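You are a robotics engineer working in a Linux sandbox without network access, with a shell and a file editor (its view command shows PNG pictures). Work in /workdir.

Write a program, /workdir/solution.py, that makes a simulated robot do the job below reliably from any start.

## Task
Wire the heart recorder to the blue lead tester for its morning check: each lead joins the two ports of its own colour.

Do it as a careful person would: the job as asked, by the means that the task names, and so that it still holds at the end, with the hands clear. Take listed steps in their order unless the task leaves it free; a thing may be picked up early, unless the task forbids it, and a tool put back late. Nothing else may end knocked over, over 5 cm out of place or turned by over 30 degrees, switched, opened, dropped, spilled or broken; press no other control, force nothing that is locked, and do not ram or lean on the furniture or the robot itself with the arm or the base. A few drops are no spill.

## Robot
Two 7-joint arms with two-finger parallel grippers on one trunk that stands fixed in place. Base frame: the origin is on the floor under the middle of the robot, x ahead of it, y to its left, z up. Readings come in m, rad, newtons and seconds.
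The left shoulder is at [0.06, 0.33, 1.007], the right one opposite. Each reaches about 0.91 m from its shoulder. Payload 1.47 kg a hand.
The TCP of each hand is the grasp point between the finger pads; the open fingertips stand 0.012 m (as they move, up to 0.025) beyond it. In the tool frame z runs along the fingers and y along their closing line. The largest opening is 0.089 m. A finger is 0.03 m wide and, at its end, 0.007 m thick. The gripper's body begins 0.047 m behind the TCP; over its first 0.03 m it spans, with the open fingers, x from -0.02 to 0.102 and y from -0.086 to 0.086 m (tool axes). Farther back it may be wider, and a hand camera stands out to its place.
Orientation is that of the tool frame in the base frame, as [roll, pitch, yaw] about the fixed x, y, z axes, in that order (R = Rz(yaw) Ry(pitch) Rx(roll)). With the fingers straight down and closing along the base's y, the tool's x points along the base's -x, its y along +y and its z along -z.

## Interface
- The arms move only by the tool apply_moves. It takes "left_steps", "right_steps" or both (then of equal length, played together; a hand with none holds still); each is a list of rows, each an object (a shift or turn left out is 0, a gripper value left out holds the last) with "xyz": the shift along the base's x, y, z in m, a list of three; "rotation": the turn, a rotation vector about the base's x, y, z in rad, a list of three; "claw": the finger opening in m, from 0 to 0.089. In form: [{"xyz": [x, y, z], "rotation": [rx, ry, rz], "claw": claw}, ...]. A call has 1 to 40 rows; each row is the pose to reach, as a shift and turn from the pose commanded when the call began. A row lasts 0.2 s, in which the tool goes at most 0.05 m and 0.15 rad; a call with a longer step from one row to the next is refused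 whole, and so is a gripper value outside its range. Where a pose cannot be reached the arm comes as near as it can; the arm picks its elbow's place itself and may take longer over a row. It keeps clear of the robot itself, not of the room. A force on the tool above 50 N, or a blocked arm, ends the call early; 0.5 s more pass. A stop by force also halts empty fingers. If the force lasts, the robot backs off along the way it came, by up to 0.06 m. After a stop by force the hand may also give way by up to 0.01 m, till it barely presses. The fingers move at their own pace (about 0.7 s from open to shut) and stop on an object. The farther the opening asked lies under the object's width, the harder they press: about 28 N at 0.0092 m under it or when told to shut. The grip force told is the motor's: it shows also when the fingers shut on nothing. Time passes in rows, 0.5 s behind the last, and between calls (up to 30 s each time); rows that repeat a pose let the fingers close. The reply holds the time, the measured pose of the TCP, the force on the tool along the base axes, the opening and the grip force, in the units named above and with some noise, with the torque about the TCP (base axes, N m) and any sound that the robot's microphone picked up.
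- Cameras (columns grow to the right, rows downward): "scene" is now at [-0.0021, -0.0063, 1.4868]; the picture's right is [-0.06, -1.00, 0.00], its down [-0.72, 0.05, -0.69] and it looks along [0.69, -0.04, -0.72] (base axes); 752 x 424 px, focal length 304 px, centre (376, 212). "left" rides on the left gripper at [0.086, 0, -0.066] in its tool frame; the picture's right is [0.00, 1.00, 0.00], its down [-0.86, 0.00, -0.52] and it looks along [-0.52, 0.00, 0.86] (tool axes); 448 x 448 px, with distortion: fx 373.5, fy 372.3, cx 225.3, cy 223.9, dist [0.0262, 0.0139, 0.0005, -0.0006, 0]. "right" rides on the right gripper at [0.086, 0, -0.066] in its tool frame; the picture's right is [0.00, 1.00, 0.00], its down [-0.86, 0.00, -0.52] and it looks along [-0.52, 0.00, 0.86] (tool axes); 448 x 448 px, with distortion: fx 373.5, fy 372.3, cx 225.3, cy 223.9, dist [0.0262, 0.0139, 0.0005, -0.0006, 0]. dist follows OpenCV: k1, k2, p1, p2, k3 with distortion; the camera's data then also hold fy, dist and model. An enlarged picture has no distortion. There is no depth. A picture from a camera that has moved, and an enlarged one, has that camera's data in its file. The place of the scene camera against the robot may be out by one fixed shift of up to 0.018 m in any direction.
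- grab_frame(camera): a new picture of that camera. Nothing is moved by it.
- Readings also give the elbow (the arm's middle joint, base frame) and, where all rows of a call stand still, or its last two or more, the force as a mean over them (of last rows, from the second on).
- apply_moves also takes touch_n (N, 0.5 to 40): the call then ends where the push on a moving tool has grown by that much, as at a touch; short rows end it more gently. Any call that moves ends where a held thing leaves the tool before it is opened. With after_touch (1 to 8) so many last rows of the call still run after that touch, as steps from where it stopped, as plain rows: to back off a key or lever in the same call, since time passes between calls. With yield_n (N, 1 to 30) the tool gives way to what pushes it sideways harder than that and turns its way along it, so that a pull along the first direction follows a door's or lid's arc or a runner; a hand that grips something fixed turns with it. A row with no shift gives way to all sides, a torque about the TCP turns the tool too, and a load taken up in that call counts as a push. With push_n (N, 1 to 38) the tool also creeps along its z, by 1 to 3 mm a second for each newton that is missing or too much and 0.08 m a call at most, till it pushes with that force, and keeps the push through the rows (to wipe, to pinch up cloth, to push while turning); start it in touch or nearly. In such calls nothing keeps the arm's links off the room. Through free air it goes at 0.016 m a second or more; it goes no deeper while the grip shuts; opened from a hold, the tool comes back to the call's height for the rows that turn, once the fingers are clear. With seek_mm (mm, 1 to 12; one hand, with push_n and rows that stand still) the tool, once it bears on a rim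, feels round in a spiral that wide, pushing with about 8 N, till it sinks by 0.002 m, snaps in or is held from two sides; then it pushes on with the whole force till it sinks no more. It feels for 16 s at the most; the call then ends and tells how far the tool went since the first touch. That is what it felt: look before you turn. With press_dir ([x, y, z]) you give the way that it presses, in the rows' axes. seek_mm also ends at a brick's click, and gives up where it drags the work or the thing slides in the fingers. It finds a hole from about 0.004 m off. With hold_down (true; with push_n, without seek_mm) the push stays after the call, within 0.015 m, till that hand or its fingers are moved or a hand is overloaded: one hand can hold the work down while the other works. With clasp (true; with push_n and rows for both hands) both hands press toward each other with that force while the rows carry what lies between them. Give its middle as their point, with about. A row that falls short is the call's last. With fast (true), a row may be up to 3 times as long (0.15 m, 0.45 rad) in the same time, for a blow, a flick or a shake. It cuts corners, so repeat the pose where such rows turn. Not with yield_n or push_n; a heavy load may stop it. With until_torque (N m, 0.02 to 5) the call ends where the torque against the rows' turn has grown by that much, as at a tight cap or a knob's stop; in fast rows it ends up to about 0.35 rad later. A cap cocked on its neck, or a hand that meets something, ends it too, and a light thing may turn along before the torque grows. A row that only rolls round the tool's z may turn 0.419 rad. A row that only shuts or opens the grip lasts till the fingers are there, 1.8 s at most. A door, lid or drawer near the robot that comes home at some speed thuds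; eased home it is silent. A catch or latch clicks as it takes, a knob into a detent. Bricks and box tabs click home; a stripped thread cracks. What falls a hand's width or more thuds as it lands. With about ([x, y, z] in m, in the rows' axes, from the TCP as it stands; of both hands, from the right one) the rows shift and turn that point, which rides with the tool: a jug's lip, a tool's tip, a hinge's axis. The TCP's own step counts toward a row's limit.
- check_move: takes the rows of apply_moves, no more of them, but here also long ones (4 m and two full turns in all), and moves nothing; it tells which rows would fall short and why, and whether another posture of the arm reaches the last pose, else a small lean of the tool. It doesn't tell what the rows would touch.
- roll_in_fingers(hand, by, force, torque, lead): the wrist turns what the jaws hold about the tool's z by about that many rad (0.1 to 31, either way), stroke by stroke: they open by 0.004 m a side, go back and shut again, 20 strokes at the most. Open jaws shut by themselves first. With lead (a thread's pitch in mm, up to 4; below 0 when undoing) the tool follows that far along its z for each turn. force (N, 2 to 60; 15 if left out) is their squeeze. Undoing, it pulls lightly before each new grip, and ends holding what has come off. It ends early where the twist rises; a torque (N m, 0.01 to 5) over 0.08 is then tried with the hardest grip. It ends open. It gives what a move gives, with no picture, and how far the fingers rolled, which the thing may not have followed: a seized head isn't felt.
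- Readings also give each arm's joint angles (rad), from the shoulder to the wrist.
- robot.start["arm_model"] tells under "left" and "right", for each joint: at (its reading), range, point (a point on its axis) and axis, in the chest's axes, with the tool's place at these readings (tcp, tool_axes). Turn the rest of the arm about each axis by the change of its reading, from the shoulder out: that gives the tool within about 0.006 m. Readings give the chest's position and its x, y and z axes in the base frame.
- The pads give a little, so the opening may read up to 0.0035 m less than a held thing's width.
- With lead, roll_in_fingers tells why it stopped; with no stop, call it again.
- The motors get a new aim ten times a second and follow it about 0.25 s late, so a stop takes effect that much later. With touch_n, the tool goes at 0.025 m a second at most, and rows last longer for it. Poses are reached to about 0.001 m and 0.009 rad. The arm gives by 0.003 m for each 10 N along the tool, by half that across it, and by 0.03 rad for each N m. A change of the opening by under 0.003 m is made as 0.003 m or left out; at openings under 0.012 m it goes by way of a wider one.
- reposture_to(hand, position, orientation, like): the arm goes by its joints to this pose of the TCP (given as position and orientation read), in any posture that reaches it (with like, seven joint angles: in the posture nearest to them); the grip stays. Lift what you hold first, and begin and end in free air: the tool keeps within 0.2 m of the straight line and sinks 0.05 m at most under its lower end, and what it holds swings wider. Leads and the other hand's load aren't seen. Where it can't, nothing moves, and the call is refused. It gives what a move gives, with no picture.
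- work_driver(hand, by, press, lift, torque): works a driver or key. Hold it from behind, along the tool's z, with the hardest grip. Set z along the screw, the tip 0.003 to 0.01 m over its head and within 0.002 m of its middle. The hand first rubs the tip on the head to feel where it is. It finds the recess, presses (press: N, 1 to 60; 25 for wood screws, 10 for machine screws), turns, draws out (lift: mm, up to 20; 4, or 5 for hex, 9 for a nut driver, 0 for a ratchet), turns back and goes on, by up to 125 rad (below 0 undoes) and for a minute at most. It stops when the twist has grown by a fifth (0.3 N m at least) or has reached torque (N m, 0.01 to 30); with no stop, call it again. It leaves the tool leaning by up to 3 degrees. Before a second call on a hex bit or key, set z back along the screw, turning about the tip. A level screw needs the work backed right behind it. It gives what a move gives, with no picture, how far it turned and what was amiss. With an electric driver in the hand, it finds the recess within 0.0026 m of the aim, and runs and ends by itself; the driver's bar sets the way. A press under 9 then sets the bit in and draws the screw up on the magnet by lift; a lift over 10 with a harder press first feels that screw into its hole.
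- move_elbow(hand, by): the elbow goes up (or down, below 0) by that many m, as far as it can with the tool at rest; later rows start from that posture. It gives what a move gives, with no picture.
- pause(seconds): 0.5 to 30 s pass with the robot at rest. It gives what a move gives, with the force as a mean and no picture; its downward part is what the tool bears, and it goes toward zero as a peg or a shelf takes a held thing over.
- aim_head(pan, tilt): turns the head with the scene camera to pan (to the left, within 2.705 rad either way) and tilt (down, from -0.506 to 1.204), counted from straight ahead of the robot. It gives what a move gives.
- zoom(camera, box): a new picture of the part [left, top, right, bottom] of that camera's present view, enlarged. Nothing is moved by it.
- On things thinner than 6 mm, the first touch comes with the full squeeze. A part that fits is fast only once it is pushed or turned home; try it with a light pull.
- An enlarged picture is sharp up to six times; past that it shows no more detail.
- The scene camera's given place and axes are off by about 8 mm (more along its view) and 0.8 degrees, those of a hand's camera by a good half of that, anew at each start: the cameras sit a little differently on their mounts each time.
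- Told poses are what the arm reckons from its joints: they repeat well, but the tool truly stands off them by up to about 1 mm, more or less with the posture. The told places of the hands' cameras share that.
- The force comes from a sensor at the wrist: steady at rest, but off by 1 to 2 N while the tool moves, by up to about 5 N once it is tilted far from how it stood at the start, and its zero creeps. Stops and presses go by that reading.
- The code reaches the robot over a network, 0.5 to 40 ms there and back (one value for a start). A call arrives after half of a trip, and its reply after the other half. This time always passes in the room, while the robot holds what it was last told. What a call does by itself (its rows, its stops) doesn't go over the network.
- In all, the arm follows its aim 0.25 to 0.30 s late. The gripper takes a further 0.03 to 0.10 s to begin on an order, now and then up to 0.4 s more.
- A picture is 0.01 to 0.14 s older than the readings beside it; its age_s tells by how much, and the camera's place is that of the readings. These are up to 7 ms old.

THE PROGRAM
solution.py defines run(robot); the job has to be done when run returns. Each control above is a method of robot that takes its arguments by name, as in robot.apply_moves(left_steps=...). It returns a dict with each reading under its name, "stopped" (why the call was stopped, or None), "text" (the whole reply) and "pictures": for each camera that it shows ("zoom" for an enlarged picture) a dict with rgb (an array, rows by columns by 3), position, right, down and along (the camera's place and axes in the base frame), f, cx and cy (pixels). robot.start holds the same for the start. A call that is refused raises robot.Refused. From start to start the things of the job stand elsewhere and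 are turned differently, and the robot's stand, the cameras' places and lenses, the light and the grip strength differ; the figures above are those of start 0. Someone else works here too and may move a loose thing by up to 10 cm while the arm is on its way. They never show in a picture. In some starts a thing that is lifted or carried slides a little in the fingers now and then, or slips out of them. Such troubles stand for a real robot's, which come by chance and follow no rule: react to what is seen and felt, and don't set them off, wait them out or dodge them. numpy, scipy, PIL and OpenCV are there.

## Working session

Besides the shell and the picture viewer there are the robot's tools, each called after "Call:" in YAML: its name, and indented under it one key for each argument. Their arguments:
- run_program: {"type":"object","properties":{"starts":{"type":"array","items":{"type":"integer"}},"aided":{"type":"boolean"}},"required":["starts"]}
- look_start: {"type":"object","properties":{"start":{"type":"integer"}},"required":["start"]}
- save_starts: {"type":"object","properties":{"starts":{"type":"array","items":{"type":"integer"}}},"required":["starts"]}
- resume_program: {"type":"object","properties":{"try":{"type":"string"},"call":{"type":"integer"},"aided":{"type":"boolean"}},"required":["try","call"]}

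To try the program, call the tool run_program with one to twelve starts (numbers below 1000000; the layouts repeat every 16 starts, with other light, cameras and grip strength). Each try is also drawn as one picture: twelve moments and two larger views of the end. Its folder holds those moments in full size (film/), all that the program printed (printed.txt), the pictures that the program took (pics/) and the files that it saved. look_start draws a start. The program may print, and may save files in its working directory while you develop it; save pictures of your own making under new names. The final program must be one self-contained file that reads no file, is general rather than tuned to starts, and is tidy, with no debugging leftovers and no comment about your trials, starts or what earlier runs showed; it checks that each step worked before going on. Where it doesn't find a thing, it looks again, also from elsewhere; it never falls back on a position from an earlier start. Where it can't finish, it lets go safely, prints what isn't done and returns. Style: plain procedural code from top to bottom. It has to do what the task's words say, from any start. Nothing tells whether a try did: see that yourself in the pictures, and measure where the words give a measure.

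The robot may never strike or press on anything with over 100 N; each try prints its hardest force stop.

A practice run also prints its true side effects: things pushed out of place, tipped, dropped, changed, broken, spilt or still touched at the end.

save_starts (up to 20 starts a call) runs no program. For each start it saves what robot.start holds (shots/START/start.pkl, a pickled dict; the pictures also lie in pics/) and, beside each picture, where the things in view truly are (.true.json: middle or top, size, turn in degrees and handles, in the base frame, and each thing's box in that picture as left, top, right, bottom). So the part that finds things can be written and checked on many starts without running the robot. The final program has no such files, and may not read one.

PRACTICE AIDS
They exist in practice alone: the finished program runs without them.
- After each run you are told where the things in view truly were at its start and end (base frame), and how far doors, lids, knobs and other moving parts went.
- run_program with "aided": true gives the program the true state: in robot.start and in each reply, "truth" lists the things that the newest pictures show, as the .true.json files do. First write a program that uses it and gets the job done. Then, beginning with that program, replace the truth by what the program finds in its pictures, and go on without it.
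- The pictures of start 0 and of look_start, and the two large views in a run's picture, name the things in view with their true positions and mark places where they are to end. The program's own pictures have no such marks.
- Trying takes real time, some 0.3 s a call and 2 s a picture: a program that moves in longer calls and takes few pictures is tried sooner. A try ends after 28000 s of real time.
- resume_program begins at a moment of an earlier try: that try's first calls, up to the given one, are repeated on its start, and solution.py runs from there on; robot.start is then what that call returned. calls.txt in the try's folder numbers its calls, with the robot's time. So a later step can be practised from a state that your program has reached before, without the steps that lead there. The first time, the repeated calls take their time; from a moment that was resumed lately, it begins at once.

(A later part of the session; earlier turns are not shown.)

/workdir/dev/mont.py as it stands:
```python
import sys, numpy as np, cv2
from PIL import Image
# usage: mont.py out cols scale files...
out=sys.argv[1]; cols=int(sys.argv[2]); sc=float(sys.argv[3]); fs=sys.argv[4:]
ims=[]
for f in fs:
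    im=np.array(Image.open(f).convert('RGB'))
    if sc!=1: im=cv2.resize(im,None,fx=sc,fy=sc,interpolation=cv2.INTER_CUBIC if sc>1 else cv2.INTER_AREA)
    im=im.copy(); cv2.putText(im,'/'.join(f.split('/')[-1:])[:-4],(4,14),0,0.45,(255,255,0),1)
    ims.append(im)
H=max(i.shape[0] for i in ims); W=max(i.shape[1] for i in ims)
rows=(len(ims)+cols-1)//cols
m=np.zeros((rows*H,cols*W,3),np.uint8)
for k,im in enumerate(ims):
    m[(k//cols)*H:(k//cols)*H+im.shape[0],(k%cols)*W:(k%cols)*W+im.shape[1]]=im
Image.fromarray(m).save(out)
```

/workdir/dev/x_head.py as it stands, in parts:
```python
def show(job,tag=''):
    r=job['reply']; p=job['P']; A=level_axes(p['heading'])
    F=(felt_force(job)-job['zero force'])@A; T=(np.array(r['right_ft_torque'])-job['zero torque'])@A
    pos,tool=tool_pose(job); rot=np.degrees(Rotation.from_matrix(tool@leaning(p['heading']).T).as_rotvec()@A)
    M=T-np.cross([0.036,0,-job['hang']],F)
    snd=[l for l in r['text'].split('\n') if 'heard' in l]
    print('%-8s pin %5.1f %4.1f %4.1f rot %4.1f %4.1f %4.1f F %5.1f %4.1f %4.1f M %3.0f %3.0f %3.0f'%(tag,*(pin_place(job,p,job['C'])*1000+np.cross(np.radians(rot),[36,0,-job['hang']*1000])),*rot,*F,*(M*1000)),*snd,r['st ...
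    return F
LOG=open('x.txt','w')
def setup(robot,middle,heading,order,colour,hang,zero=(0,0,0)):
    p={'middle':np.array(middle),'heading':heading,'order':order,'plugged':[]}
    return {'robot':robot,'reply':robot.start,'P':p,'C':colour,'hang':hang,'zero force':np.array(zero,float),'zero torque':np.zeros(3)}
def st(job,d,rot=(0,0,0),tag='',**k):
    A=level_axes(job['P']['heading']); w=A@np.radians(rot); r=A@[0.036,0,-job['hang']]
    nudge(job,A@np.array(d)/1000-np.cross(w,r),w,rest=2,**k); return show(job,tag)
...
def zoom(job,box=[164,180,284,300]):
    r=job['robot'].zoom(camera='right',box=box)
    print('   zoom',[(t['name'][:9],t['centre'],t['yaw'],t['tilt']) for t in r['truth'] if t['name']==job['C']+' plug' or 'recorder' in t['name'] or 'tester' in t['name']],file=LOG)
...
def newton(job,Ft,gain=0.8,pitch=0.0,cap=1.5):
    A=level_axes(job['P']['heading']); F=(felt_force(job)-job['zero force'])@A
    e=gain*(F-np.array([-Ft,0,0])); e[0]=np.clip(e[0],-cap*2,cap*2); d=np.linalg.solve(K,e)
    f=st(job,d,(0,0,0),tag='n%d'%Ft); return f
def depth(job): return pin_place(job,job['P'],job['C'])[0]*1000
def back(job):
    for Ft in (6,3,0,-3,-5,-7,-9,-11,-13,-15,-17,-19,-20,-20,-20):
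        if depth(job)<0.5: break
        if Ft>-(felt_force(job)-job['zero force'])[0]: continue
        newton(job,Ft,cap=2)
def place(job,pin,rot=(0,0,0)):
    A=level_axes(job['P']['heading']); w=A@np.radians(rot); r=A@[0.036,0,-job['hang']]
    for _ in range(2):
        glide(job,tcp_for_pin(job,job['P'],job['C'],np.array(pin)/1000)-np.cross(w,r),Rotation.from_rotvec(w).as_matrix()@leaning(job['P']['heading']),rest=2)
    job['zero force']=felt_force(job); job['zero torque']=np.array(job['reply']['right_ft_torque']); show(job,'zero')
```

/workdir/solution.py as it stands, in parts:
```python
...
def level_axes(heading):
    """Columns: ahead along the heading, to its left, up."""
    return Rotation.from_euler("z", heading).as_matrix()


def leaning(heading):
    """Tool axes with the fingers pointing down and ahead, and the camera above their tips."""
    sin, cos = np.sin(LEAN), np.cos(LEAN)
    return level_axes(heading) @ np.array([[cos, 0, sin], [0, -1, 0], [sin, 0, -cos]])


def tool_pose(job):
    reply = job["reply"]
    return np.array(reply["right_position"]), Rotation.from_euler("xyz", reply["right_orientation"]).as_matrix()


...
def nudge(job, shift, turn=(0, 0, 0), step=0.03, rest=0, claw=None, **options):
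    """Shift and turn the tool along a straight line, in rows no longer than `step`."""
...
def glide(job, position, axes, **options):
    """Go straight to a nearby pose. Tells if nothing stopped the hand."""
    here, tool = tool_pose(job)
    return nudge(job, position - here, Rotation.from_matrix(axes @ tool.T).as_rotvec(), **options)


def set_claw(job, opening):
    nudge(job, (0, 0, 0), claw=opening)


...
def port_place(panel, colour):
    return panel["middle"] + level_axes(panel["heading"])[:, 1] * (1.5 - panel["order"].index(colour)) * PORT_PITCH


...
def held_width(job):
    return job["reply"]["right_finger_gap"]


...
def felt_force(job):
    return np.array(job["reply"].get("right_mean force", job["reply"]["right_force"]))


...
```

Call:
resume_program:
  try: "015_start2"
  call: 51
  aided: true

```text
start 2: the program ran to its end; ended at 204 s after 111 calls; force stops 0; side effects: w red lead a is still touched; picture: runs/019_start2/film.png
truly, at the start (base frame, m): green lead middle [0.669, -0.386, 0.742]; green plug middle [0.669, -0.19, 0.746], turned 6.0 degrees; green plug middle [0.669, -0.582, 0.746], turned 6.0 degrees; white lead middle [0.56, -0.229, 0.742]; white plug middle [0.542, -0.034, 0.746], turned 11.0 degrees; white plug middle [0.578, -0.424, 0.746], turned 11.0 degrees; red lead middle [0.633, -0.307, 0.743]; red plug middle [0.63, -0.111, 0.746], turned 4.0 degrees; red plug middle [0.632, -0.503, 0.746], turned 5.0 degrees; black lead middle [0.622, -0.192, 0.742]; black plug middle [0.595, 0.002, 0.746], turned 14.0 degrees; black plug middle [0.649, -0.386, 0.746], turned 15.0 degrees; round tape measure middle [0.6, 0.08, 0.749], turned -90.0 degrees; rounds card middle [0.645, 0.179, 0.797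], turned -180.0 degrees; thick memo pad middle [0.695, 0.073, 0.748], turned -87.0 degrees; small ward tablet middle [0.645, 0.255, 0.802], turned -180.0 degrees
truly, at the end (base frame, m): green lead middle [0.669, -0.386, 0.742]; green plug middle [0.669, -0.19, 0.746], turned 6.0 degrees; white lead middle [0.559, -0.229, 0.742]; white plug middle [0.542, -0.034, 0.746], turned 12.0 degrees; red lead middle [0.609, -0.357, 0.747]; red plug middle [0.678, -0.202, 0.778], turned 55.0 degrees; black lead middle [0.622, -0.192, 0.742]; black plug middle [0.595, 0.002, 0.746], turned 14.0 degrees; heart recorder middle [0.821, -0.134, 0.783], turned -88.0 degrees; lead tester middle [0.79, -0.374, 0.783], turned -100.0 degrees; thick memo pad middle [0.695, 0.073, 0.748], turned -87.0 degrees; round tape measure middle [0.6, 0.08, 0.749], turned -90.0 degrees; chart marker middle [0.791, 0.145, 0.758], turned -90.0 degrees; rounds card middle [0.645, 0.179, 0.797], turned -180.0 degrees; chart marker middle [0.835, 0.145, 0.758], turned -90.0 degrees; pen rest middle [0.835, 0.145, 0.748], turned -90.0 degrees
```

```bash
cd /workdir; cut -c1-200 runs/019_start2/x.txt
```

```text
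ROT (0, 0, -1.5)
zero     pin  -2.9  0.1  0.8 rot  0.0 -0.3 -1.5 F   0.0  0.0  0.0 M   0   0   0 
         pin  -1.1 -0.4  0.6 rot  0.0 -0.3 -1.5 F   0.3  0.1  0.0 M  -2  27 -14 
         pin   1.2  0.2  0.4 rot  0.0 -0.3 -1.5 F   0.1  0.0  0.1 M  -1  18  -2 
n12      pin   1.5  0.0  0.6 rot  0.0 -0.1 -1.4 F  -0.6  0.1 -0.6 M  -2  14  -5 
n12      pin   2.1 -0.1  0.5 rot -0.0  0.0 -1.5 F  -1.6  0.4  0.1 M   3  24  -4 
n12      pin   2.6  0.0  0.8 rot -0.0  0.2 -1.4 F  -3.0  0.8 -0.6 M  15  18  11 
n12      pin   3.0  0.1  0.8 rot -0.1  0.3 -1.5 F  -4.2 -0.0 -0.2 M   4  24   0 
n12      pin   3.8 -0.2  0.8 rot -0.1  0.3 -1.5 F  -5.5  0.1  0.3 M   4  65  -2 
n12      pin   3.8 -0.3  0.8 rot -0.1  0.5 -1.4 F  -5.7  1.0 -0.7 M   4  44  -5 
n12      pin   3.8 -0.3  0.9 rot -0.1  0.5 -1.5 F  -6.4  0.2 -0.6 M  12  49  -7 
n12      pin   5.9  0.1  0.9 rot -0.1  0.4 -1.5 F  -4.4  0.5 -1.4 M -25  69 -38 
n12      pin   6.6 -0.1  1.0 rot -0.1  0.4 -1.5 F  -5.1  0.4 -1.2 M -24  29 -36 
n12      pin   6.9 -0.0  0.9 rot -0.1  0.4 -1.5 F  -6.7  0.3  0.5 M -32  26 -41 
n12      pin   7.1 -0.0  0.8 rot -0.1  0.5 -1.5 F  -8.1  0.4  0.2 M -24  20 -45 
n12      pin   7.1 -0.0  0.9 rot -0.1  0.7 -1.6 F  -8.4 -0.3 -0.6 M -16  46 -31 
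n12      pin   7.4  0.0  0.8 rot -0.1  0.8 -1.4 F  -9.3  0.3 -0.3 M  -8  63 -21 
n12      pin   7.8  0.1  0.9 rot -0.1  0.9 -1.4 F -11.7  0.4  0.8 M -19  69 -34 
   zoom [('red plug', [0.686, -0.201, 0.783], 116.0, 88), ('heart rec', [0.821, -0.134, 0.783], -88.0, 0), ('lead test', [0.79, -0.374, 0.783], -100.0, 0)]
n6       pin   7.8  0.0  1.0 rot -0.1  0.7 -1.6 F  -8.4 -0.2 -0.7 M -16  63 -41 
n3       pin   7.9  0.0  1.0 rot -0.1  0.3 -1.5 F  -5.3  0.1  0.1 M -29  13 -35 
n0       pin   7.8 -0.0  1.1 rot -0.2 -0.1 -1.7 F   0.5 -1.3 -1.0 M -50  19 -64 
n-3      pin   8.0 -0.0  1.1 rot -0.1 -0.4 -1.6 F   1.5 -1.5  1.1 M -17   6 -26 
n-5      pin   7.9 -0.0  1.1 rot -0.0 -0.5 -1.5 F   5.0 -0.6  0.7 M -10  32  -9 
n-7      pin   7.3  0.1  1.1 rot  0.0 -0.6 -1.4 F   5.6 -0.7  0.6 M -29  10 -26 
n-9      pin   5.8 -0.1  0.9 rot -0.0 -0.5 -1.5 F   4.7 -0.8  1.1 M  16  70   9 
n-11     pin   1.1  0.1  0.0 rot  0.0 -0.2 -1.3 F   1.1  0.3  1.7 M   4  86  30 
n-13     pin   0.4 -0.0 -0.0 rot -0.1 -0.1 -1.5 F  -0.0  0.0  0.2 M  -9  27  -0 
ROT (0, 0, 1.5)
zero     pin  -2.7  0.0  0.0 rot  0.5  0.1  1.6 F   0.0  0.0  0.0 M   0   0   0 
         pin  -0.8 -0.5 -0.1 rot  0.4  0.1  1.6 F  -0.1  0.1 -0.1 M -31  -3 -22 
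         pin   1.3 -0.2 -0.2 rot  0.4  0.1  1.5 F  -0.3 -0.3  0.2 M -12  41 -10 
n12      pin   1.6 -0.2 -0.1 rot  0.4  0.3  1.6 F  -1.2  0.2 -0.9 M -40  59 -26 
n12      pin   2.7 -0.4 -0.2 rot  0.4  0.4  1.6 F  -3.0  0.4 -1.6 M -14  53  -5 
n12      pin   2.8 -0.2 -0.2 rot  0.5  0.3  1.7 F  -3.6  0.2 -0.6 M -20  36 -17 
n12      pin   3.2 -0.1  0.1 rot  0.5  0.3  1.7 F  -4.7  0.3 -0.2 M -35  -4 -32 
n12      pin   3.2 -0.1  0.1 rot  0.5  0.5  1.7 F  -5.1  0.4 -1.0 M -24  -4 -23 
n12      pin   4.2 -0.0 -0.3 rot  0.5  0.4  1.7 F  -6.4  0.2  0.3 M -11  12  -9 
n12      pin   4.2 -0.0 -0.1 rot  0.5  0.5  1.7 F  -7.3  0.3 -0.3 M -10  21   1 
n12      pin   6.7 -0.3  0.1 rot  0.5  0.5  1.6 F  -5.4  0.2 -1.3 M -40  -2 -18 
n12      pin   7.1 -0.2  0.2 rot  0.5  0.5  1.7 F  -6.8  0.4 -0.9 M -25 -20  -6 
n12      pin   7.1 -0.2  0.1 rot  0.5  0.6  1.7 F  -7.7  0.4 -0.6 M -34 -28 -15 
n12      pin   7.5 -0.1  0.1 rot  0.5  0.6  1.7 F  -9.0  0.6 -0.0 M -48   2 -52 
n12      pin   7.9 -0.1  0.2 rot  0.4  0.7  1.6 F -11.5 -0.3  1.1 M  13   2  -1 
   zoom [('red plug', [0.686, -0.202, 0.782], 91.0, 90), ('heart rec', [0.821, -0.134, 0.783], -88.0, 0), ('lead test', [0.79, -0.374, 0.783], -100.0, 0)]
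n6       pin   8.0 -0.1  0.2 rot  0.4  0.5  1.5 F  -6.8 -0.6 -1.1 M   0 -15  -7 
n3       pin   8.0 -0.1  0.2 rot  0.3  0.1  1.6 F  -4.3 -0.1 -1.1 M  16 -19  -7 
n0       pin   7.8 -0.0 -0.1 rot  0.3 -0.4  1.5 F  -0.4 -0.3  1.5 M -14 -14 -38 
n-3      pin   7.7 -0.0  0.0 rot  0.3 -0.5  1.5 F   4.1 -0.2  1.0 M -37  44 -51 
n-5      pin   7.7 -0.0 -0.1 rot  0.3 -0.5  1.5 F   4.1 -0.3  1.0 M -26  52 -50 
n-7      pin   7.8 -0.1 -0.0 rot  0.4 -0.6  1.6 F   7.1  0.4 -0.2 M -13  49 -46 
n-9      pin   5.7  0.0  0.2 rot  0.3 -0.6  1.5 F   4.8 -0.4  1.1 M   5  21 -26 
n-11     pin   1.6  0.2 -0.8 rot  0.2 -0.2  1.4 F   0.5 -1.3  2.0 M -20  56 -42 
n-13     pin   0.3  0.9 -1.0 rot  0.3 -0.2  1.6 F  -0.1 -0.0 -0.0 M -40   8 -40 
ROT (0, -1.5, -0.7)
zero     pin  -3.1 -0.4  0.3 rot  0.1 -1.4 -0.8 F   0.0  0.0  0.0 M   0   0   0 
         pin  -1.0  0.1  0.1 rot  0.1 -1.4 -0.8 F  -0.0  0.0 -0.1 M  -2 -34 -11 
         pin   0.4 -0.0  0.3 rot  0.1 -1.2 -0.7 F  -0.7  0.3 -0.8 M  -6  -4 -12 
n12      pin   0.7  0.0 -0.1 rot -0.0 -1.3 -0.7 F  -2.4  0.5 -1.4 M  12 -29   3 
n12      pin   2.3  0.2 -0.2 rot  0.1 -1.5 -0.6 F  -2.1  1.0 -1.2 M  38 -61  44 
n12      pin   2.5  0.3 -0.2 rot  0.0 -1.5 -0.6 F  -2.4  0.8 -0.3 M  21 -57  20 
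n12      pin   2.6  0.3 -0.2 rot -0.0 -1.4 -0.8 F  -3.5  0.1  0.2 M  28 -83  17 
n12      pin   3.1  0.2 -0.4 rot  0.0 -1.3 -0.8 F  -4.3  0.3 -0.4 M   4 -53   8 
n12      pin   3.9 -0.0 -0.1 rot  0.0 -1.2 -0.8 F  -5.7  0.5  0.1 M -10 -37 -10 
n12      pin   4.0  0.0 -0.1 rot -0.3 -1.0 -0.8 F  -6.4  0.2 -0.6 M  -0   2   2 
n12      pin   5.7  0.2  0.3 rot -0.3 -1.1 -0.8 F  -4.6  0.2 -1.5 M  20 -41  14 
n12      pin   6.6  0.3 -0.1 rot -0.2 -1.1 -0.7 F  -4.8  0.4 -1.0 M   3 -59  -5 
n12      pin   6.8  0.3 -0.0 rot -0.2 -1.2 -0.7 F  -5.5  0.4 -0.3 M  13 -28   4 
n12      pin   7.0  0.3 -0.1 rot -0.4 -1.0 -0.9 F  -7.0 -0.3 -0.5 M  11 -38   1 
n12      pin   7.2  0.3  0.1 rot -0.3 -0.9 -0.8 F  -8.5  0.5 -0.0 M   4 -59  -7 
n12      pin   7.8  0.6  0.1 rot -0.3 -0.8 -0.8 F -10.9 -0.1  0.9 M  -2 -51  -6 
n12      pin   7.8  0.6  0.1 rot -0.3 -0.7 -0.7 F -10.3  0.7 -0.5 M   1 -64 -13 
n12      pin   7.9  0.5  0.1 rot -0.4 -0.6 -0.9 F -11.1 -0.0 -0.2 M   6 -75 -10 
n12      pin   8.2  0.5  0.1 rot -0.4 -0.6 -0.9 F -12.6 -0.0  0.4 M -22 -49 -29 
   zoom [('red plug', [0.686, -0.201, 0.781], 73.0, 92), ('heart rec', [0.821, -0.134, 0.783], -88.0, 0), ('lead test', [0.79, -0.374, 0.783], -100.0, 0)]
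n6       pin   8.1  0.6  0.0 rot -0.4 -0.7 -0.9 F  -9.8 -0.3  0.3 M -17 -24   2 
n3       pin   8.2  0.6  0.3 rot -0.3 -1.2 -0.8 F  -3.8  0.1 -1.2 M -20 -51   5 
n0       pin   8.2  0.6  0.4 rot -0.3 -1.4 -0.9 F  -2.1 -0.9 -0.5 M -28 -16  22 
n-3      pin   8.2  0.6  0.5 rot -0.3 -1.9 -1.0 F   3.6 -1.9 -0.0 M   1  15  47 
n-5      pin   8.1  0.7  0.5 rot -0.2 -1.9 -0.8 F   2.9 -0.7  0.9 M   3  19  25 
n-7      pin   8.2  0.7  0.6 rot -0.2 -2.1 -0.8 F   7.2 -0.8 -0.8 M -15   9  29 
n-9      pin   8.1  0.6  0.6 rot -0.1 -2.2 -0.7 F   7.3 -0.2  0.2 M  -1  13  27 
n-11     pin   5.7  0.7 -0.1 rot -0.1 -2.3 -0.8 F   6.2 -0.3  1.5 M  -8   5  12 
n-13     pin  -0.2  0.1 -3.6 rot -0.3 -1.5 -0.9 F   0.2  0.0  0.1 M  -1 -10 -21 
ROT (0, -3, 0)
zero     pin  -3.3  0.1  0.2 rot -0.1 -3.1  0.2 F   0.0  0.0  0.0 M   0   0   0 
         pin  -1.0 -0.6  0.1 rot -0.1 -3.1  0.2 F  -0.1 -0.1  0.1 M  44  39  34 
         pin   0.2  0.3 -0.7 rot -0.2 -2.5 -0.3 F  -2.2  0.2 -1.0 M   9  32  23 
n12      pin   1.0  0.7 -1.2 rot -0.1 -2.6 -0.1 F  -3.1  0.9 -2.0 M  43  -4  57 
n12      pin   1.9  0.7 -0.8 rot -0.1 -2.8 -0.2 F  -1.9  0.9 -1.2 M  22 -17  39 
n12      pin   2.2  0.7 -0.8 rot -0.1 -2.8 -0.2 F  -2.6  0.7 -0.0 M  25  17  43 
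n12      pin   3.1  0.7 -1.1 rot -0.2 -2.7 -0.3 F  -4.6 -0.0  0.8 M  54  20  61 
n12      pin   3.1  0.6 -1.1 rot -0.2 -2.5 -0.2 F  -4.5  0.7 -0.2 M  48  16  65 
n12      pin   3.5  0.6 -1.0 rot -0.2 -2.5 -0.3 F  -6.5  0.1  0.6 M  41   8  45 
n12      pin   3.7  0.6 -0.8 rot -0.2 -2.3 -0.2 F  -7.7  0.4 -0.0 M   6  20   4 
n12      pin   3.7  0.5 -0.8 rot -0.2 -2.1 -0.2 F  -7.6  0.6 -1.2 M  24   1  20 
n12      pin   5.9  0.8 -0.7 rot -0.2 -2.3 -0.3 F  -7.1  0.1 -0.1 M  34  22  17 
n12      pin   6.4  0.6 -0.4 rot -0.2 -2.2 -0.2 F  -7.1  0.6 -0.1 M  13  44  10 
n12      pin   6.4  0.6 -0.4 rot -0.2 -2.0 -0.2 F  -8.4 -0.2 -0.6 M  -7  65   7 
n12      pin   6.4  0.6 -0.4 rot -0.3 -1.9 -0.3 F -10.6 -0.1  0.2 M  12  51   5 
n12      pin   6.4  0.6 -0.4 rot -0.1 -1.9 -0.1 F -12.6  0.3  0.8 M  -6  68 -10 
   zoom [('red plug', [0.685, -0.201, 0.781], 65.0, 94), ('heart rec', [0.821, -0.134, 0.783], -88.0, 0), ('lead test', [0.79, -0.374, 0.783], -100.0, 0)]
n6       pin   6.4  0.6 -0.3 rot -0.1 -2.1 -0.2 F  -8.4 -0.2 -0.9 M   5  84   9 
n3       pin   6.5  0.6 -0.1 rot -0.0 -2.5 -0.2 F  -5.1  0.2  0.1 M -10  55   2 
n0       pin   6.5  0.6  0.1 rot -0.1 -2.9 -0.4 F  -0.6 -2.1 -0.8 M  -8  57  37 
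n-3      pin   6.5  0.5  0.3 rot -0.0 -3.2 -0.4 F   2.7 -1.4 -0.3 M -16  65   2 
n-5      pin   6.4  0.6  0.3 rot  0.1 -3.3 -0.2 F   3.1 -0.8  0.7 M -13  89  -2 
n-7      pin   6.5  0.6  0.4 rot  0.1 -3.4 -0.1 F   6.0  0.0 -0.3 M -23  59 -11 
n-9      pin   5.1  0.7  0.3 rot  0.1 -3.6 -0.2 F   6.3 -0.5  0.6 M  18  49  38 
n-11     pin  -0.3  0.2 -3.1 rot  0.1 -3.0 -0.2 F   0.1  0.1  0.1 M -13  16  -5 
```

```bash
cd /workdir; cat > dev/x5.py <<'EOF'
def run(robot):
    job=setup(robot,[0.703,-0.1394,0.7823],0.0304,('white','black','green','red'),'red',0.0231)
    nudge(job,(0,0,0),rest=2)
    place(job,(-3,0,0.2))
    st(job,(2,0,0)); st(job,(2,0,0))
    for k in range(16):
        f=newton(job,10,cap=2.0)
        if depth(job)>7 and -f[0]>8: break
    newton(job,0,cap=5,gain=1); zoom(job)
    set_claw(job,0.018)
    st(job,(-30,0,0)); st(job,(0,0,-14))
    job['zero force']=felt_force(job)
    set_claw(job,0); show(job,'gap%.1f'%(held_width(job)*1000)); zoom(job)
    for k in range(22):
        f=newton(job,40,cap=1.5)
        if k%4==3: zoom(job)
        if -f[0]>36: break
    zoom(job)
    for k in range(3): newton(job,0,cap=8)
    set_claw(job,0.018); st(job,(-15,0,0)); zoom(job)
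    nudge(job,(0,0,0.08))
    job['P']={'middle':np.array([0.721,-0.362,0.7823]),'heading':np.radians(-10),'order':('black','white','red','green')}
    job['hang']=0.009
    set_claw(job,0)
    A=level_axes(job['P']['heading'])
    glide(job,job['P']['middle']+A@[-0.05,0,0.08],leaning(job['P']['heading']))
    glide(job,job['P']['middle']+A@[-0.04,0,0.009],leaning(job['P']['heading']),rest=2)
    job['zero force']=felt_force(job)
    nudge(job,A@[0.02,0,0],step=0.002,touch_n=2); st(job,(0,0,0))
    for k in range(16):
        f=newton(job,40,cap=1.5)
        if -f[0]>36: break
    zoom(job)
    st(job,(-30,0,0))
    LOG.close()
EOF
cat src/[1-7]*.py dev/x_head.py dev/x5.py > solution.py
```

```text
(no output)
```

Call:
resume_program:
  try: "015_start2"
  call: 51
  aided: true

```text
start 2: the program ran to its end; ended at 161 s after 76 calls; force stops 0; side effects: none; picture: runs/020_start2/film.png
truly, at the start (base frame, m): green lead middle [0.669, -0.386, 0.742]; green plug middle [0.669, -0.19, 0.746], turned 6.0 degrees; green plug middle [0.669, -0.582, 0.746], turned 6.0 degrees; white lead middle [0.56, -0.229, 0.742]; white plug middle [0.542, -0.034, 0.746], turned 11.0 degrees; white plug middle [0.578, -0.424, 0.746], turned 11.0 degrees; red lead middle [0.633, -0.307, 0.743]; red plug middle [0.63, -0.111, 0.746], turned 4.0 degrees; red plug middle [0.632, -0.503, 0.746], turned 5.0 degrees; black lead middle [0.622, -0.192, 0.742]; black plug middle [0.595, 0.002, 0.746], turned 14.0 degrees; black plug middle [0.649, -0.386, 0.746], turned 15.0 degrees; round tape measure middle [0.6, 0.08, 0.749], turned -90.0 degrees; rounds card middle [0.645, 0.179, 0.797], turned -180.0 degrees; thick memo pad middle [0.695, 0.073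, 0.748], turned -87.0 degrees; small ward tablet middle [0.645, 0.255, 0.802], turned -180.0 degrees
truly, at the end (base frame, m): green lead middle [0.669, -0.386, 0.742]; green plug middle [0.669, -0.19, 0.746], turned 6.0 degrees; white lead middle [0.559, -0.229, 0.742]; white plug middle [0.542, -0.034, 0.746], turned 12.0 degrees; white plug middle [0.577, -0.424, 0.746], turned -177.0 degrees; red lead middle [0.619, -0.357, 0.749]; red plug middle [0.71, -0.211, 0.782], turned 95.0 degrees; black lead middle [0.622, -0.192, 0.742]; black plug middle [0.595, 0.002, 0.746], turned 14.0 degrees; black plug middle [0.649, -0.386, 0.746], turned 15.0 degrees; lead tester middle [0.811, -0.378, 0.783], turned -100.0 degrees; heart recorder middle [0.835, -0.135, 0.783], turned -84.0 degrees; orange clipboard pen flap middle [0.587, 0.46, 0.793], turned to 90.0 degrees (shut 0.0, open 91.0); thick memo pad middle [0.695, 0.073, 0.748], turned -87.0 degrees
truly, parts that move: orange clipboard pen flap turns from 0 (shut) to 91 (open) degrees: 90 at the start, 90 to 90 on the way, 90 at the end
```

```bash
cd /workdir; cut -c1-200 runs/020_start2/x.txt; python3 dev/mont.py dev/a.png 4 0.6 runs/020_start2/pics/*zoom.png
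```

```text
zero     pin  -3.3 -0.6  0.5 rot  0.2  0.1 -0.0 F   0.0  0.0  0.0 M   0   0   0 
         pin  -1.6  0.3  0.2 rot  0.2  0.1 -0.0 F  -0.0 -0.1  0.0 M   2 -20  14 
         pin   0.1 -0.4  0.1 rot  0.2  0.1 -0.0 F  -0.1 -0.2  0.0 M  23 -23  26 
n10      pin   1.9 -0.1  0.7 rot  0.2  0.3  0.1 F  -1.5  0.3 -0.8 M   7  27  21 
n10      pin   3.0 -0.1  0.7 rot  0.2  0.5  0.1 F  -4.8  0.9 -1.1 M  -8 -42   7 
n10      pin   3.9 -0.2  0.8 rot  0.2  0.6  0.2 F  -6.8  0.7 -0.5 M  19 -27  36 
n10      pin   6.2 -0.2  1.3 rot  0.2  0.5  0.1 F  -4.8  1.2 -1.6 M -34 -26 -14 
n10      pin   6.8  0.2  1.2 rot  0.2  0.6  0.1 F  -6.4  0.3 -0.8 M -32  -7 -22 
n10      pin   7.0  0.2  1.2 rot  0.2  0.6  0.1 F  -8.0  0.2 -0.2 M -29 -31 -16 
n0       pin   7.0  0.1  1.3 rot  0.1  0.0 -0.2 F  -1.1 -1.4 -0.3 M -28 -63 -29 
   zoom [('red plug', [0.685, -0.202, 0.783], 109.0, 89), ('heart rec', [0.821, -0.134, 0.783], -88.0, 0), ('lead test', [0.79, -0.374, 0.783], -100.0, 0)]
         pin -24.1  1.5  1.1 rot  0.1  0.0  0.3 F  -0.5 -0.1  0.2 M -10 -33  -8 
         pin -24.1  0.8 -12.9 rot  0.1 -0.1  0.3 F   0.1  0.0  0.7 M -12  -9 -11 
gap5.6   pin -24.3  1.0 -13.3 rot  0.1  0.0  0.2 F  -0.5 -0.4 -0.2 M -22 -27 -57 
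   zoom [('red plug', [0.685, -0.201, 0.781], 72.0, 92), ('heart rec', [0.821, -0.134, 0.783], -88.0, 0), ('lead test', [0.79, -0.374, 0.783], -100.0, 0)]
n40      pin -24.3  1.1 -13.4 rot  0.1  0.0  0.4 F  -4.9 -0.2  1.1 M -25 -93 -32 
n40      pin -24.4  0.9 -13.5 rot -0.0  0.4  0.4 F  -7.4  0.2  0.0 M -42 -117 -36 
n40      pin -24.4  0.9 -13.4 rot -0.0  0.6  0.5 F -10.6  0.4 -0.1 M -46 -137 -35 
n40      pin -24.1  1.0 -13.4 rot -0.0  0.7  0.4 F -12.8 -0.1  0.4 M -54 -128 -58 
   zoom [('red plug', [0.686, -0.201, 0.781], 72.0, 92), ('heart rec', [0.821, -0.134, 0.783], -88.0, 0), ('lead test', [0.79, -0.374, 0.783], -100.0, 0)]
n40      pin -23.8  0.6 -13.3 rot -0.0  0.9  0.5 F -15.5  0.4  0.4 M -44 -153 -26 
n40      pin -23.4  0.7 -13.1 rot -0.1  1.1  0.5 F -17.5  0.1  0.0 M -14 -173 -22 
n40      pin -22.8  0.9 -13.1 rot -0.1  1.2  0.6 F -20.0  0.0  0.6 M -34 -229 -31 
n40      pin -18.1  0.2 -10.1 rot  0.0  0.9  0.6 F -16.1  0.4 -0.5 M -24 -241  -3 heard: snap 
   zoom [('red plug', [0.691, -0.201, 0.782], 98.0, 89), ('heart rec', [0.821, -0.134, 0.783], -88.0, 0), ('lead test', [0.79, -0.374, 0.783], -100.0, 0)]
n40      pin -18.1  0.2 -10.5 rot -0.0  1.0  0.5 F -16.6 -0.1  0.3 M -14 -214  -8 
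n40      pin -18.1  0.2 -10.6 rot -0.1  1.3  0.6 F -19.5  0.2 -0.6 M -48 -241 -28 
n40      pin -18.0  0.2 -10.9 rot -0.1  1.5  0.6 F -23.3  0.4  0.6 M -31 -256 -24 
n40      pin -16.1 -1.0 -10.5 rot -0.2  1.5  0.5 F -22.2 -0.3 -0.5 M -15 -290   2 
   zoom [('red plug', [0.693, -0.202, 0.782], 92.0, 90), ('heart rec', [0.822, -0.134, 0.783], -88.0, 0), ('lead test', [0.79, -0.374, 0.783], -100.0, 0)]
n40      pin -14.6 -2.3 -10.5 rot -0.2  1.6  0.5 F -23.0 -0.6 -0.2 M -38 -288   3 
n40      pin -12.7 -2.5 -9.1 rot -0.2  1.5  0.5 F -23.5 -0.9  1.3 M -11 -215  13 
n40      pin -10.6 -3.4 -7.6 rot -0.2  1.7  0.5 F -22.9  0.3  0.5 M -46 -189 -30 
n40      pin  -8.9 -4.5 -7.0 rot -0.2  1.7  0.4 F -22.7 -1.0  0.4 M -16 -149  15 
   zoom [('red plug', [0.697, -0.205, 0.782], 93.0, 90), ('heart rec', [0.826, -0.135, 0.783], -87.0, 0), ('lead test', [0.79, -0.374, 0.783], -100.0, 0)]
n40      pin  -3.2 -7.8 -5.3 rot -0.3  1.4  0.1 F -15.9 -0.9 -2.5 M -51 -206 -46 
n40      pin  -1.3 -8.4 -5.5 rot -0.3  1.3  0.1 F -15.5 -1.3 -0.8 M -22 -145   8 
n40      pin  -1.3 -8.4 -5.7 rot -0.2  1.4  0.3 F -18.5 -0.3  0.6 M -13 -114   3 
n40      pin   1.3 -10.2 -5.6 rot -0.2  1.4  0.2 F -14.1 -0.5 -3.0 M -32 -210 -13 
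   zoom [('red plug', [0.707, -0.21, 0.782], 96.0, 90), ('heart rec', [0.833, -0.135, 0.783], -85.0, 0), ('lead test', [0.79, -0.374, 0.783], -100.0, 0)]
n40      pin   3.0 -10.9 -5.6 rot -0.2  1.3  0.2 F -15.6 -0.7 -0.9 M -17 -152  -6 
n40      pin   4.5 -12.0 -5.5 rot -0.2  1.3  0.2 F -15.9 -0.8 -0.7 M   6 -142   9 
   zoom [('red plug', [0.71, -0.211, 0.782], 96.0, 90), ('heart rec', [0.835, -0.135, 0.783], -84.0, 0), ('lead test', [0.79, -0.374, 0.783], -100.0, 0)]
n0       pin   3.3 -12.0 -5.5 rot -0.1  0.5  0.1 F  -5.0 -1.1 -1.9 M -13 -124  -1 
n0       pin   2.7 -12.1 -6.0 rot  0.0  0.1  0.2 F  -2.2 -0.6 -1.2 M  -5 -45  21 
n0       pin   2.7 -12.1 -6.3 rot  0.0  0.0  0.2 F  -1.9 -0.4  0.1 M -21 -30  13 
         pin -12.2 -12.0 -6.9 rot -0.0 -0.1  0.1 F  -0.0  0.0 -0.3 M -32 -30 -11 
   zoom [('red plug', [0.71, -0.211, 0.782], 95.0, 90), ('heart rec', [0.835, -0.135, 0.783], -84.0, 0), ('lead test', [0.79, -0.374, 0.783], -100.0, 0)]
         pin  15.0 19.8  1.1 rot  0.3 -0.2 -0.2 F  -0.3 -0.1 -0.0 M -25 -89 -77 
n40      pin  15.0 19.7  0.9 rot  0.3  0.1 -0.2 F  -4.1 -0.0  0.2 M -21 -86 -99 
n40      pin  15.0 19.7  1.0 rot  0.3  0.2 -0.2 F  -5.5  1.0 -0.5 M -37 -83 -116 
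n40      pin  15.0 19.7  0.9 rot  0.3  0.4 -0.2 F -10.6 -0.0  1.1 M   7 -94 -109 
n40      pin  15.0 19.7  0.8 rot  0.3  0.8 -0.2 F -13.3  0.8  0.0 M  -6 -68 -140 
n40      pin  16.6 19.4  1.6 rot  0.2  0.6 -0.3 F -12.6 -0.1  0.2 M -56 -74 -137 
n40      pin  16.6 19.5  1.6 rot  0.3  0.9 -0.3 F -14.9  0.1 -0.0 M -29 -89 -143 
n40      pin  20.4 19.1  3.9 rot  0.2  0.5 -0.2 F -12.6  0.1  1.3 M -110 -85 -145 
n40      pin  20.3 19.2  3.7 rot  0.3  0.9 -0.2 F -14.6  1.0 -0.3 M -57 -99 -187 
n40      pin  23.8 19.4  7.4 rot  0.3  0.4 -0.2 F -14.9 -0.4  2.8 M -110 -85 -146 
n40      pin  26.8 18.8  9.5 rot  0.3  0.5 -0.1 F -13.5  0.6  1.0 M -131 -119 -100 
n40      pin  26.7 18.8  9.4 rot  0.3  0.8 -0.2 F -15.9 -0.2  1.2 M -41 -88 -44 
n40      pin  29.7 18.4 11.4 rot  0.3  0.6 -0.2 F -12.6  0.1  0.5 M -33 -92 -75 
n40      pin  30.1 18.5 11.4 rot  0.3  0.8 -0.1 F -15.4  0.2  0.9 M -53 -104 -37 
n40      pin  34.0 18.0 13.7 rot  0.3  0.6 -0.1 F -12.1  0.5 -0.6 M -49 -107 -57 
n40      pin  34.0 18.1 13.7 rot  0.3  0.7 -0.1 F -14.2 -0.3  0.1 M -55 -83 -70 
n40      pin  36.9 18.0 14.2 rot  0.3  0.7 -0.0 F -10.5  0.7 -1.3 M -58 -78 -65 
   zoom [('red plug', [0.71, -0.211, 0.782], 95.0, 90), ('lead test', [0.811, -0.378, 0.783], -100.0, 0), ('heart rec', [0.835, -0.135, 0.783], -84.0, 0)]
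         pin  13.0 16.8 19.6 rot  0.3 -0.2 -0.2 F  -0.7  0.1  0.2 M -66 -92 -113 
```

View /workdir/dev/a.png

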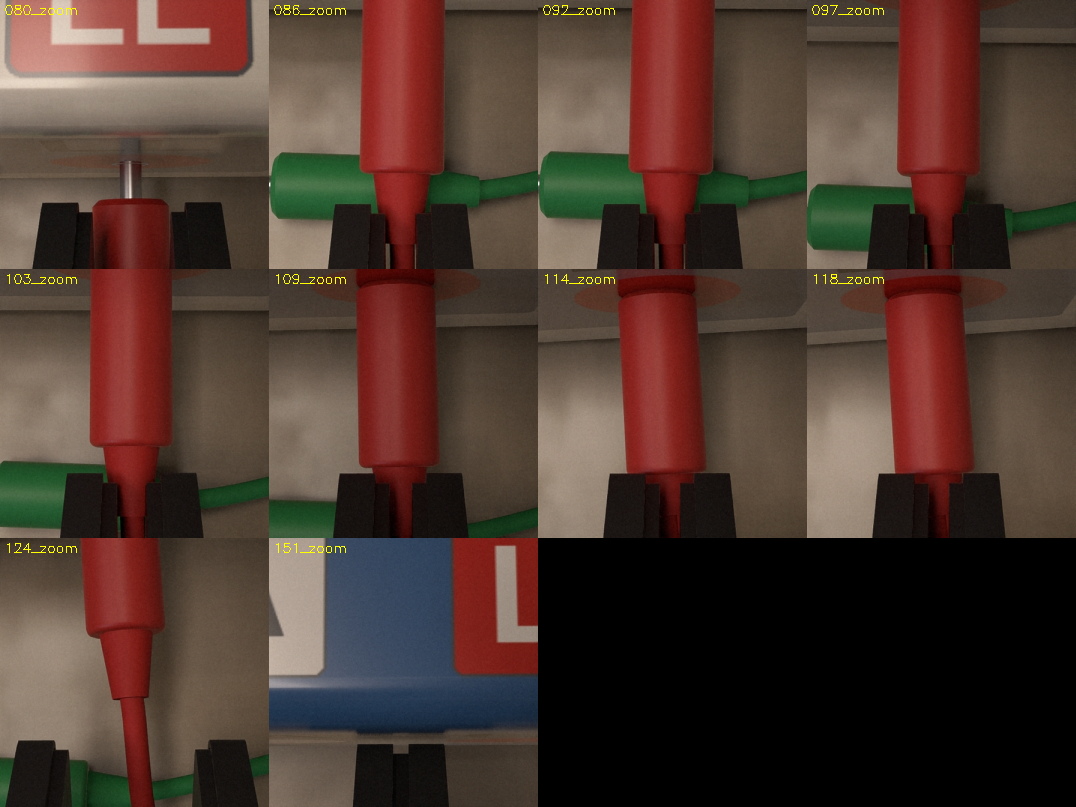

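```bash
cd /workdir; cat >> dev/x_head.py <<'EOF'
def roll(job,deg,fwd=0.0,step=0.1,**k):
    A=level_axes(job['P']['heading']); pos,tool=tool_pose(job)
    about=tool@leaning(0).T@np.array([0.036,0,-job['hang']])
    n=int(np.ceil(abs(np.radians(deg))/step))
    rows=[{'xyz':(A[:,0]*fwd/1000*min(i/n,1)).tolist(),'rotation':(A[:,0]*np.radians(deg)*min(i/n,1)).tolist()} for i in range(1,n+3)]
    job['reply']=job['robot'].apply_moves(right_steps=rows,about=about.tolist(),**k)
    return show(job,'roll%d'%deg)
def show(job,tag=''):
    r=job['reply']; p=job['P']; A=level_axes(p['heading'])
    F=(felt_force(job)-job['zero force'])@A; T=(np.array(r['right_ft_torque'])-job['zero torque'])@A
    pos,tool=tool_pose(job); Rr=tool@leaning(p['heading']).T; rot=np.degrees(Rotation.from_matrix(Rr).as_rotvec()@A)
    arm=Rr@A@np.array([0.042,0,-job['hang']])
    M=T-np.cross(arm@A-[0.006,0,0],F)
    snd=[l for l in r['text'].split('\n') if 'heard' in l or 'leant' in l]
    job['pin']=(pos+arm-port_place(p,job['C']))@A*1000
    print('%-8s pin %5.1f %4.1f %4.1f rot %4.1f %4.1f %4.1f F %5.1f %4.1f %4.1f M %3.0f %3.0f %3.0f'%(tag,*job['pin'],*rot,*F,*(M*1000)),*snd,r['stopped'] or '',file=LOG); LOG.flush()
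    job['snap']=job.get('snap') or 'snap' in r['text']
    return F
def depth(job): return job['pin'][0]
EOF
cat > dev/x6.py <<'EOF'
def run(robot):
    job=setup(robot,[0.703,-0.1394,0.7823],0.0304,('white','black','green','red'),'red',0.0231)
    nudge(job,(0,0,0),rest=2)
    for c in ('green','black','white','red'):
        print('PORT',c,file=LOG)
        job['C']=c
        place(job,(-12,0,0.2)); place(job,(-3,0,0.2))
        st(job,(2,0,0)); st(job,(2,0,0))
        for k in range(14):
            f=newton(job,11,cap=1.3)
            if depth(job)>9.5 or -f[0]>10: break
        if c!='red': back(job); st(job,(-8,0,0))
    zoom(job)
    for deg in (20,-40,40,-40,40,-40,20):
        roll(job,deg)
        newton(job,12); newton(job,12)
        if job['snap']: break
    zoom(job)
    LOG.close()
EOF
cat src/[1-7]*.py dev/x_head.py dev/x6.py > solution.py; for s in 0 1 2 3; do grep -o "('lead tester', [^)]*)" runs/015_start$s/log.txt | uniq -c;  grep -o "('heart recorder', [^)]*)" runs/015_start$s/log.txt | uniq -c; done
```

```text
     30 ('lead tester', [0.759, -0.194, 0.782], -94.0, 0)
      5 ('lead tester', [0.759, -0.194, 0.783], -94.0, 0)
      5 ('lead tester', [0.758, -0.194, 0.783], -94.0, 0)
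     17 ('lead tester', [0.759, -0.194, 0.783], -94.0, 0)
     63 ('heart recorder', [0.815, 0.031, 0.783], -88.0, 0)
     10 ('lead tester', [0.788, -0.348, 0.782], -95.0, 0)
     35 ('lead tester', [0.788, -0.348, 0.783], -95.0, 0)
     42 ('heart recorder', [0.836, -0.116, 0.783], -87.0, 0)
     38 ('lead tester', [0.79, -0.374, 0.783], -100.0, 0)
     40 ('heart recorder', [0.821, -0.134, 0.783], -88.0, 0)
      5 ('heart recorder', [0.822, -0.134, 0.783], -88.0, 0)
     27 ('lead tester', [0.778, -0.205, 0.782], -92.0, 0)
      6 ('lead tester', [0.778, -0.205, 0.783], -92.0, 0)
     19 ('lead tester', [0.779, -0.205, 0.783], -92.0, 0)
     58 ('heart recorder', [0.81, 0.018, 0.783], -93.0, 0)
```

Call:
resume_program:
  try: "015_start2"
  call: 51
  aided: true

```text
start 2: the program ran to its end; ended at 224 s after 118 calls; force stops 0; side effects: w ecg is still touched; w red lead a is still touched; picture: runs/021_start2/film.png
truly, at the start (base frame, m): green lead middle [0.669, -0.386, 0.742]; green plug middle [0.669, -0.19, 0.746], turned 6.0 degrees; green plug middle [0.669, -0.582, 0.746], turned 6.0 degrees; white lead middle [0.56, -0.229, 0.742]; white plug middle [0.542, -0.034, 0.746], turned 11.0 degrees; white plug middle [0.578, -0.424, 0.746], turned 11.0 degrees; red lead middle [0.633, -0.307, 0.743]; red plug middle [0.63, -0.111, 0.746], turned 4.0 degrees; red plug middle [0.632, -0.503, 0.746], turned 5.0 degrees; black lead middle [0.622, -0.192, 0.742]; black plug middle [0.595, 0.002, 0.746], turned 14.0 degrees; black plug middle [0.649, -0.386, 0.746], turned 15.0 degrees; round tape measure middle [0.6, 0.08, 0.749], turned -90.0 degrees; rounds card middle [0.645, 0.179, 0.797], turned -180.0 degrees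; thick memo pad middle [0.695, 0.073, 0.748], turned -87.0 degrees; small ward tablet middle [0.645, 0.255, 0.802], turned -180.0 degrees
truly, at the end (base frame, m): green lead middle [0.669, -0.386, 0.742]; green plug middle [0.669, -0.19, 0.746], turned 6.0 degrees; white lead middle [0.549, -0.231, 0.742]; white plug middle [0.542, -0.034, 0.746], turned 11.0 degrees; white plug middle [0.576, -0.425, 0.746], turned -165.0 degrees; red lead middle [0.571, -0.307, 0.752]; red plug middle [0.69, -0.203, 0.782], turned 97.0 degrees; black lead middle [0.622, -0.192, 0.742]; black plug middle [0.595, 0.002, 0.746], turned 14.0 degrees; heart recorder middle [0.823, -0.135, 0.783], turned -88.0 degrees; lead tester middle [0.79, -0.374, 0.783], turned -100.0 degrees; thick memo pad middle [0.695, 0.073, 0.748], turned -87.0 degrees; round tape measure middle [0.6, 0.08, 0.749], turned -90.0 degrees; chart marker middle [0.791, 0.145, 0.758], turned -90.0 degrees; rounds card middle [0.645, 0.179, 0.797], turned -180.0 degrees; chart marker middle [0.835, 0.145, 0.758], turned -90.0 degrees
```

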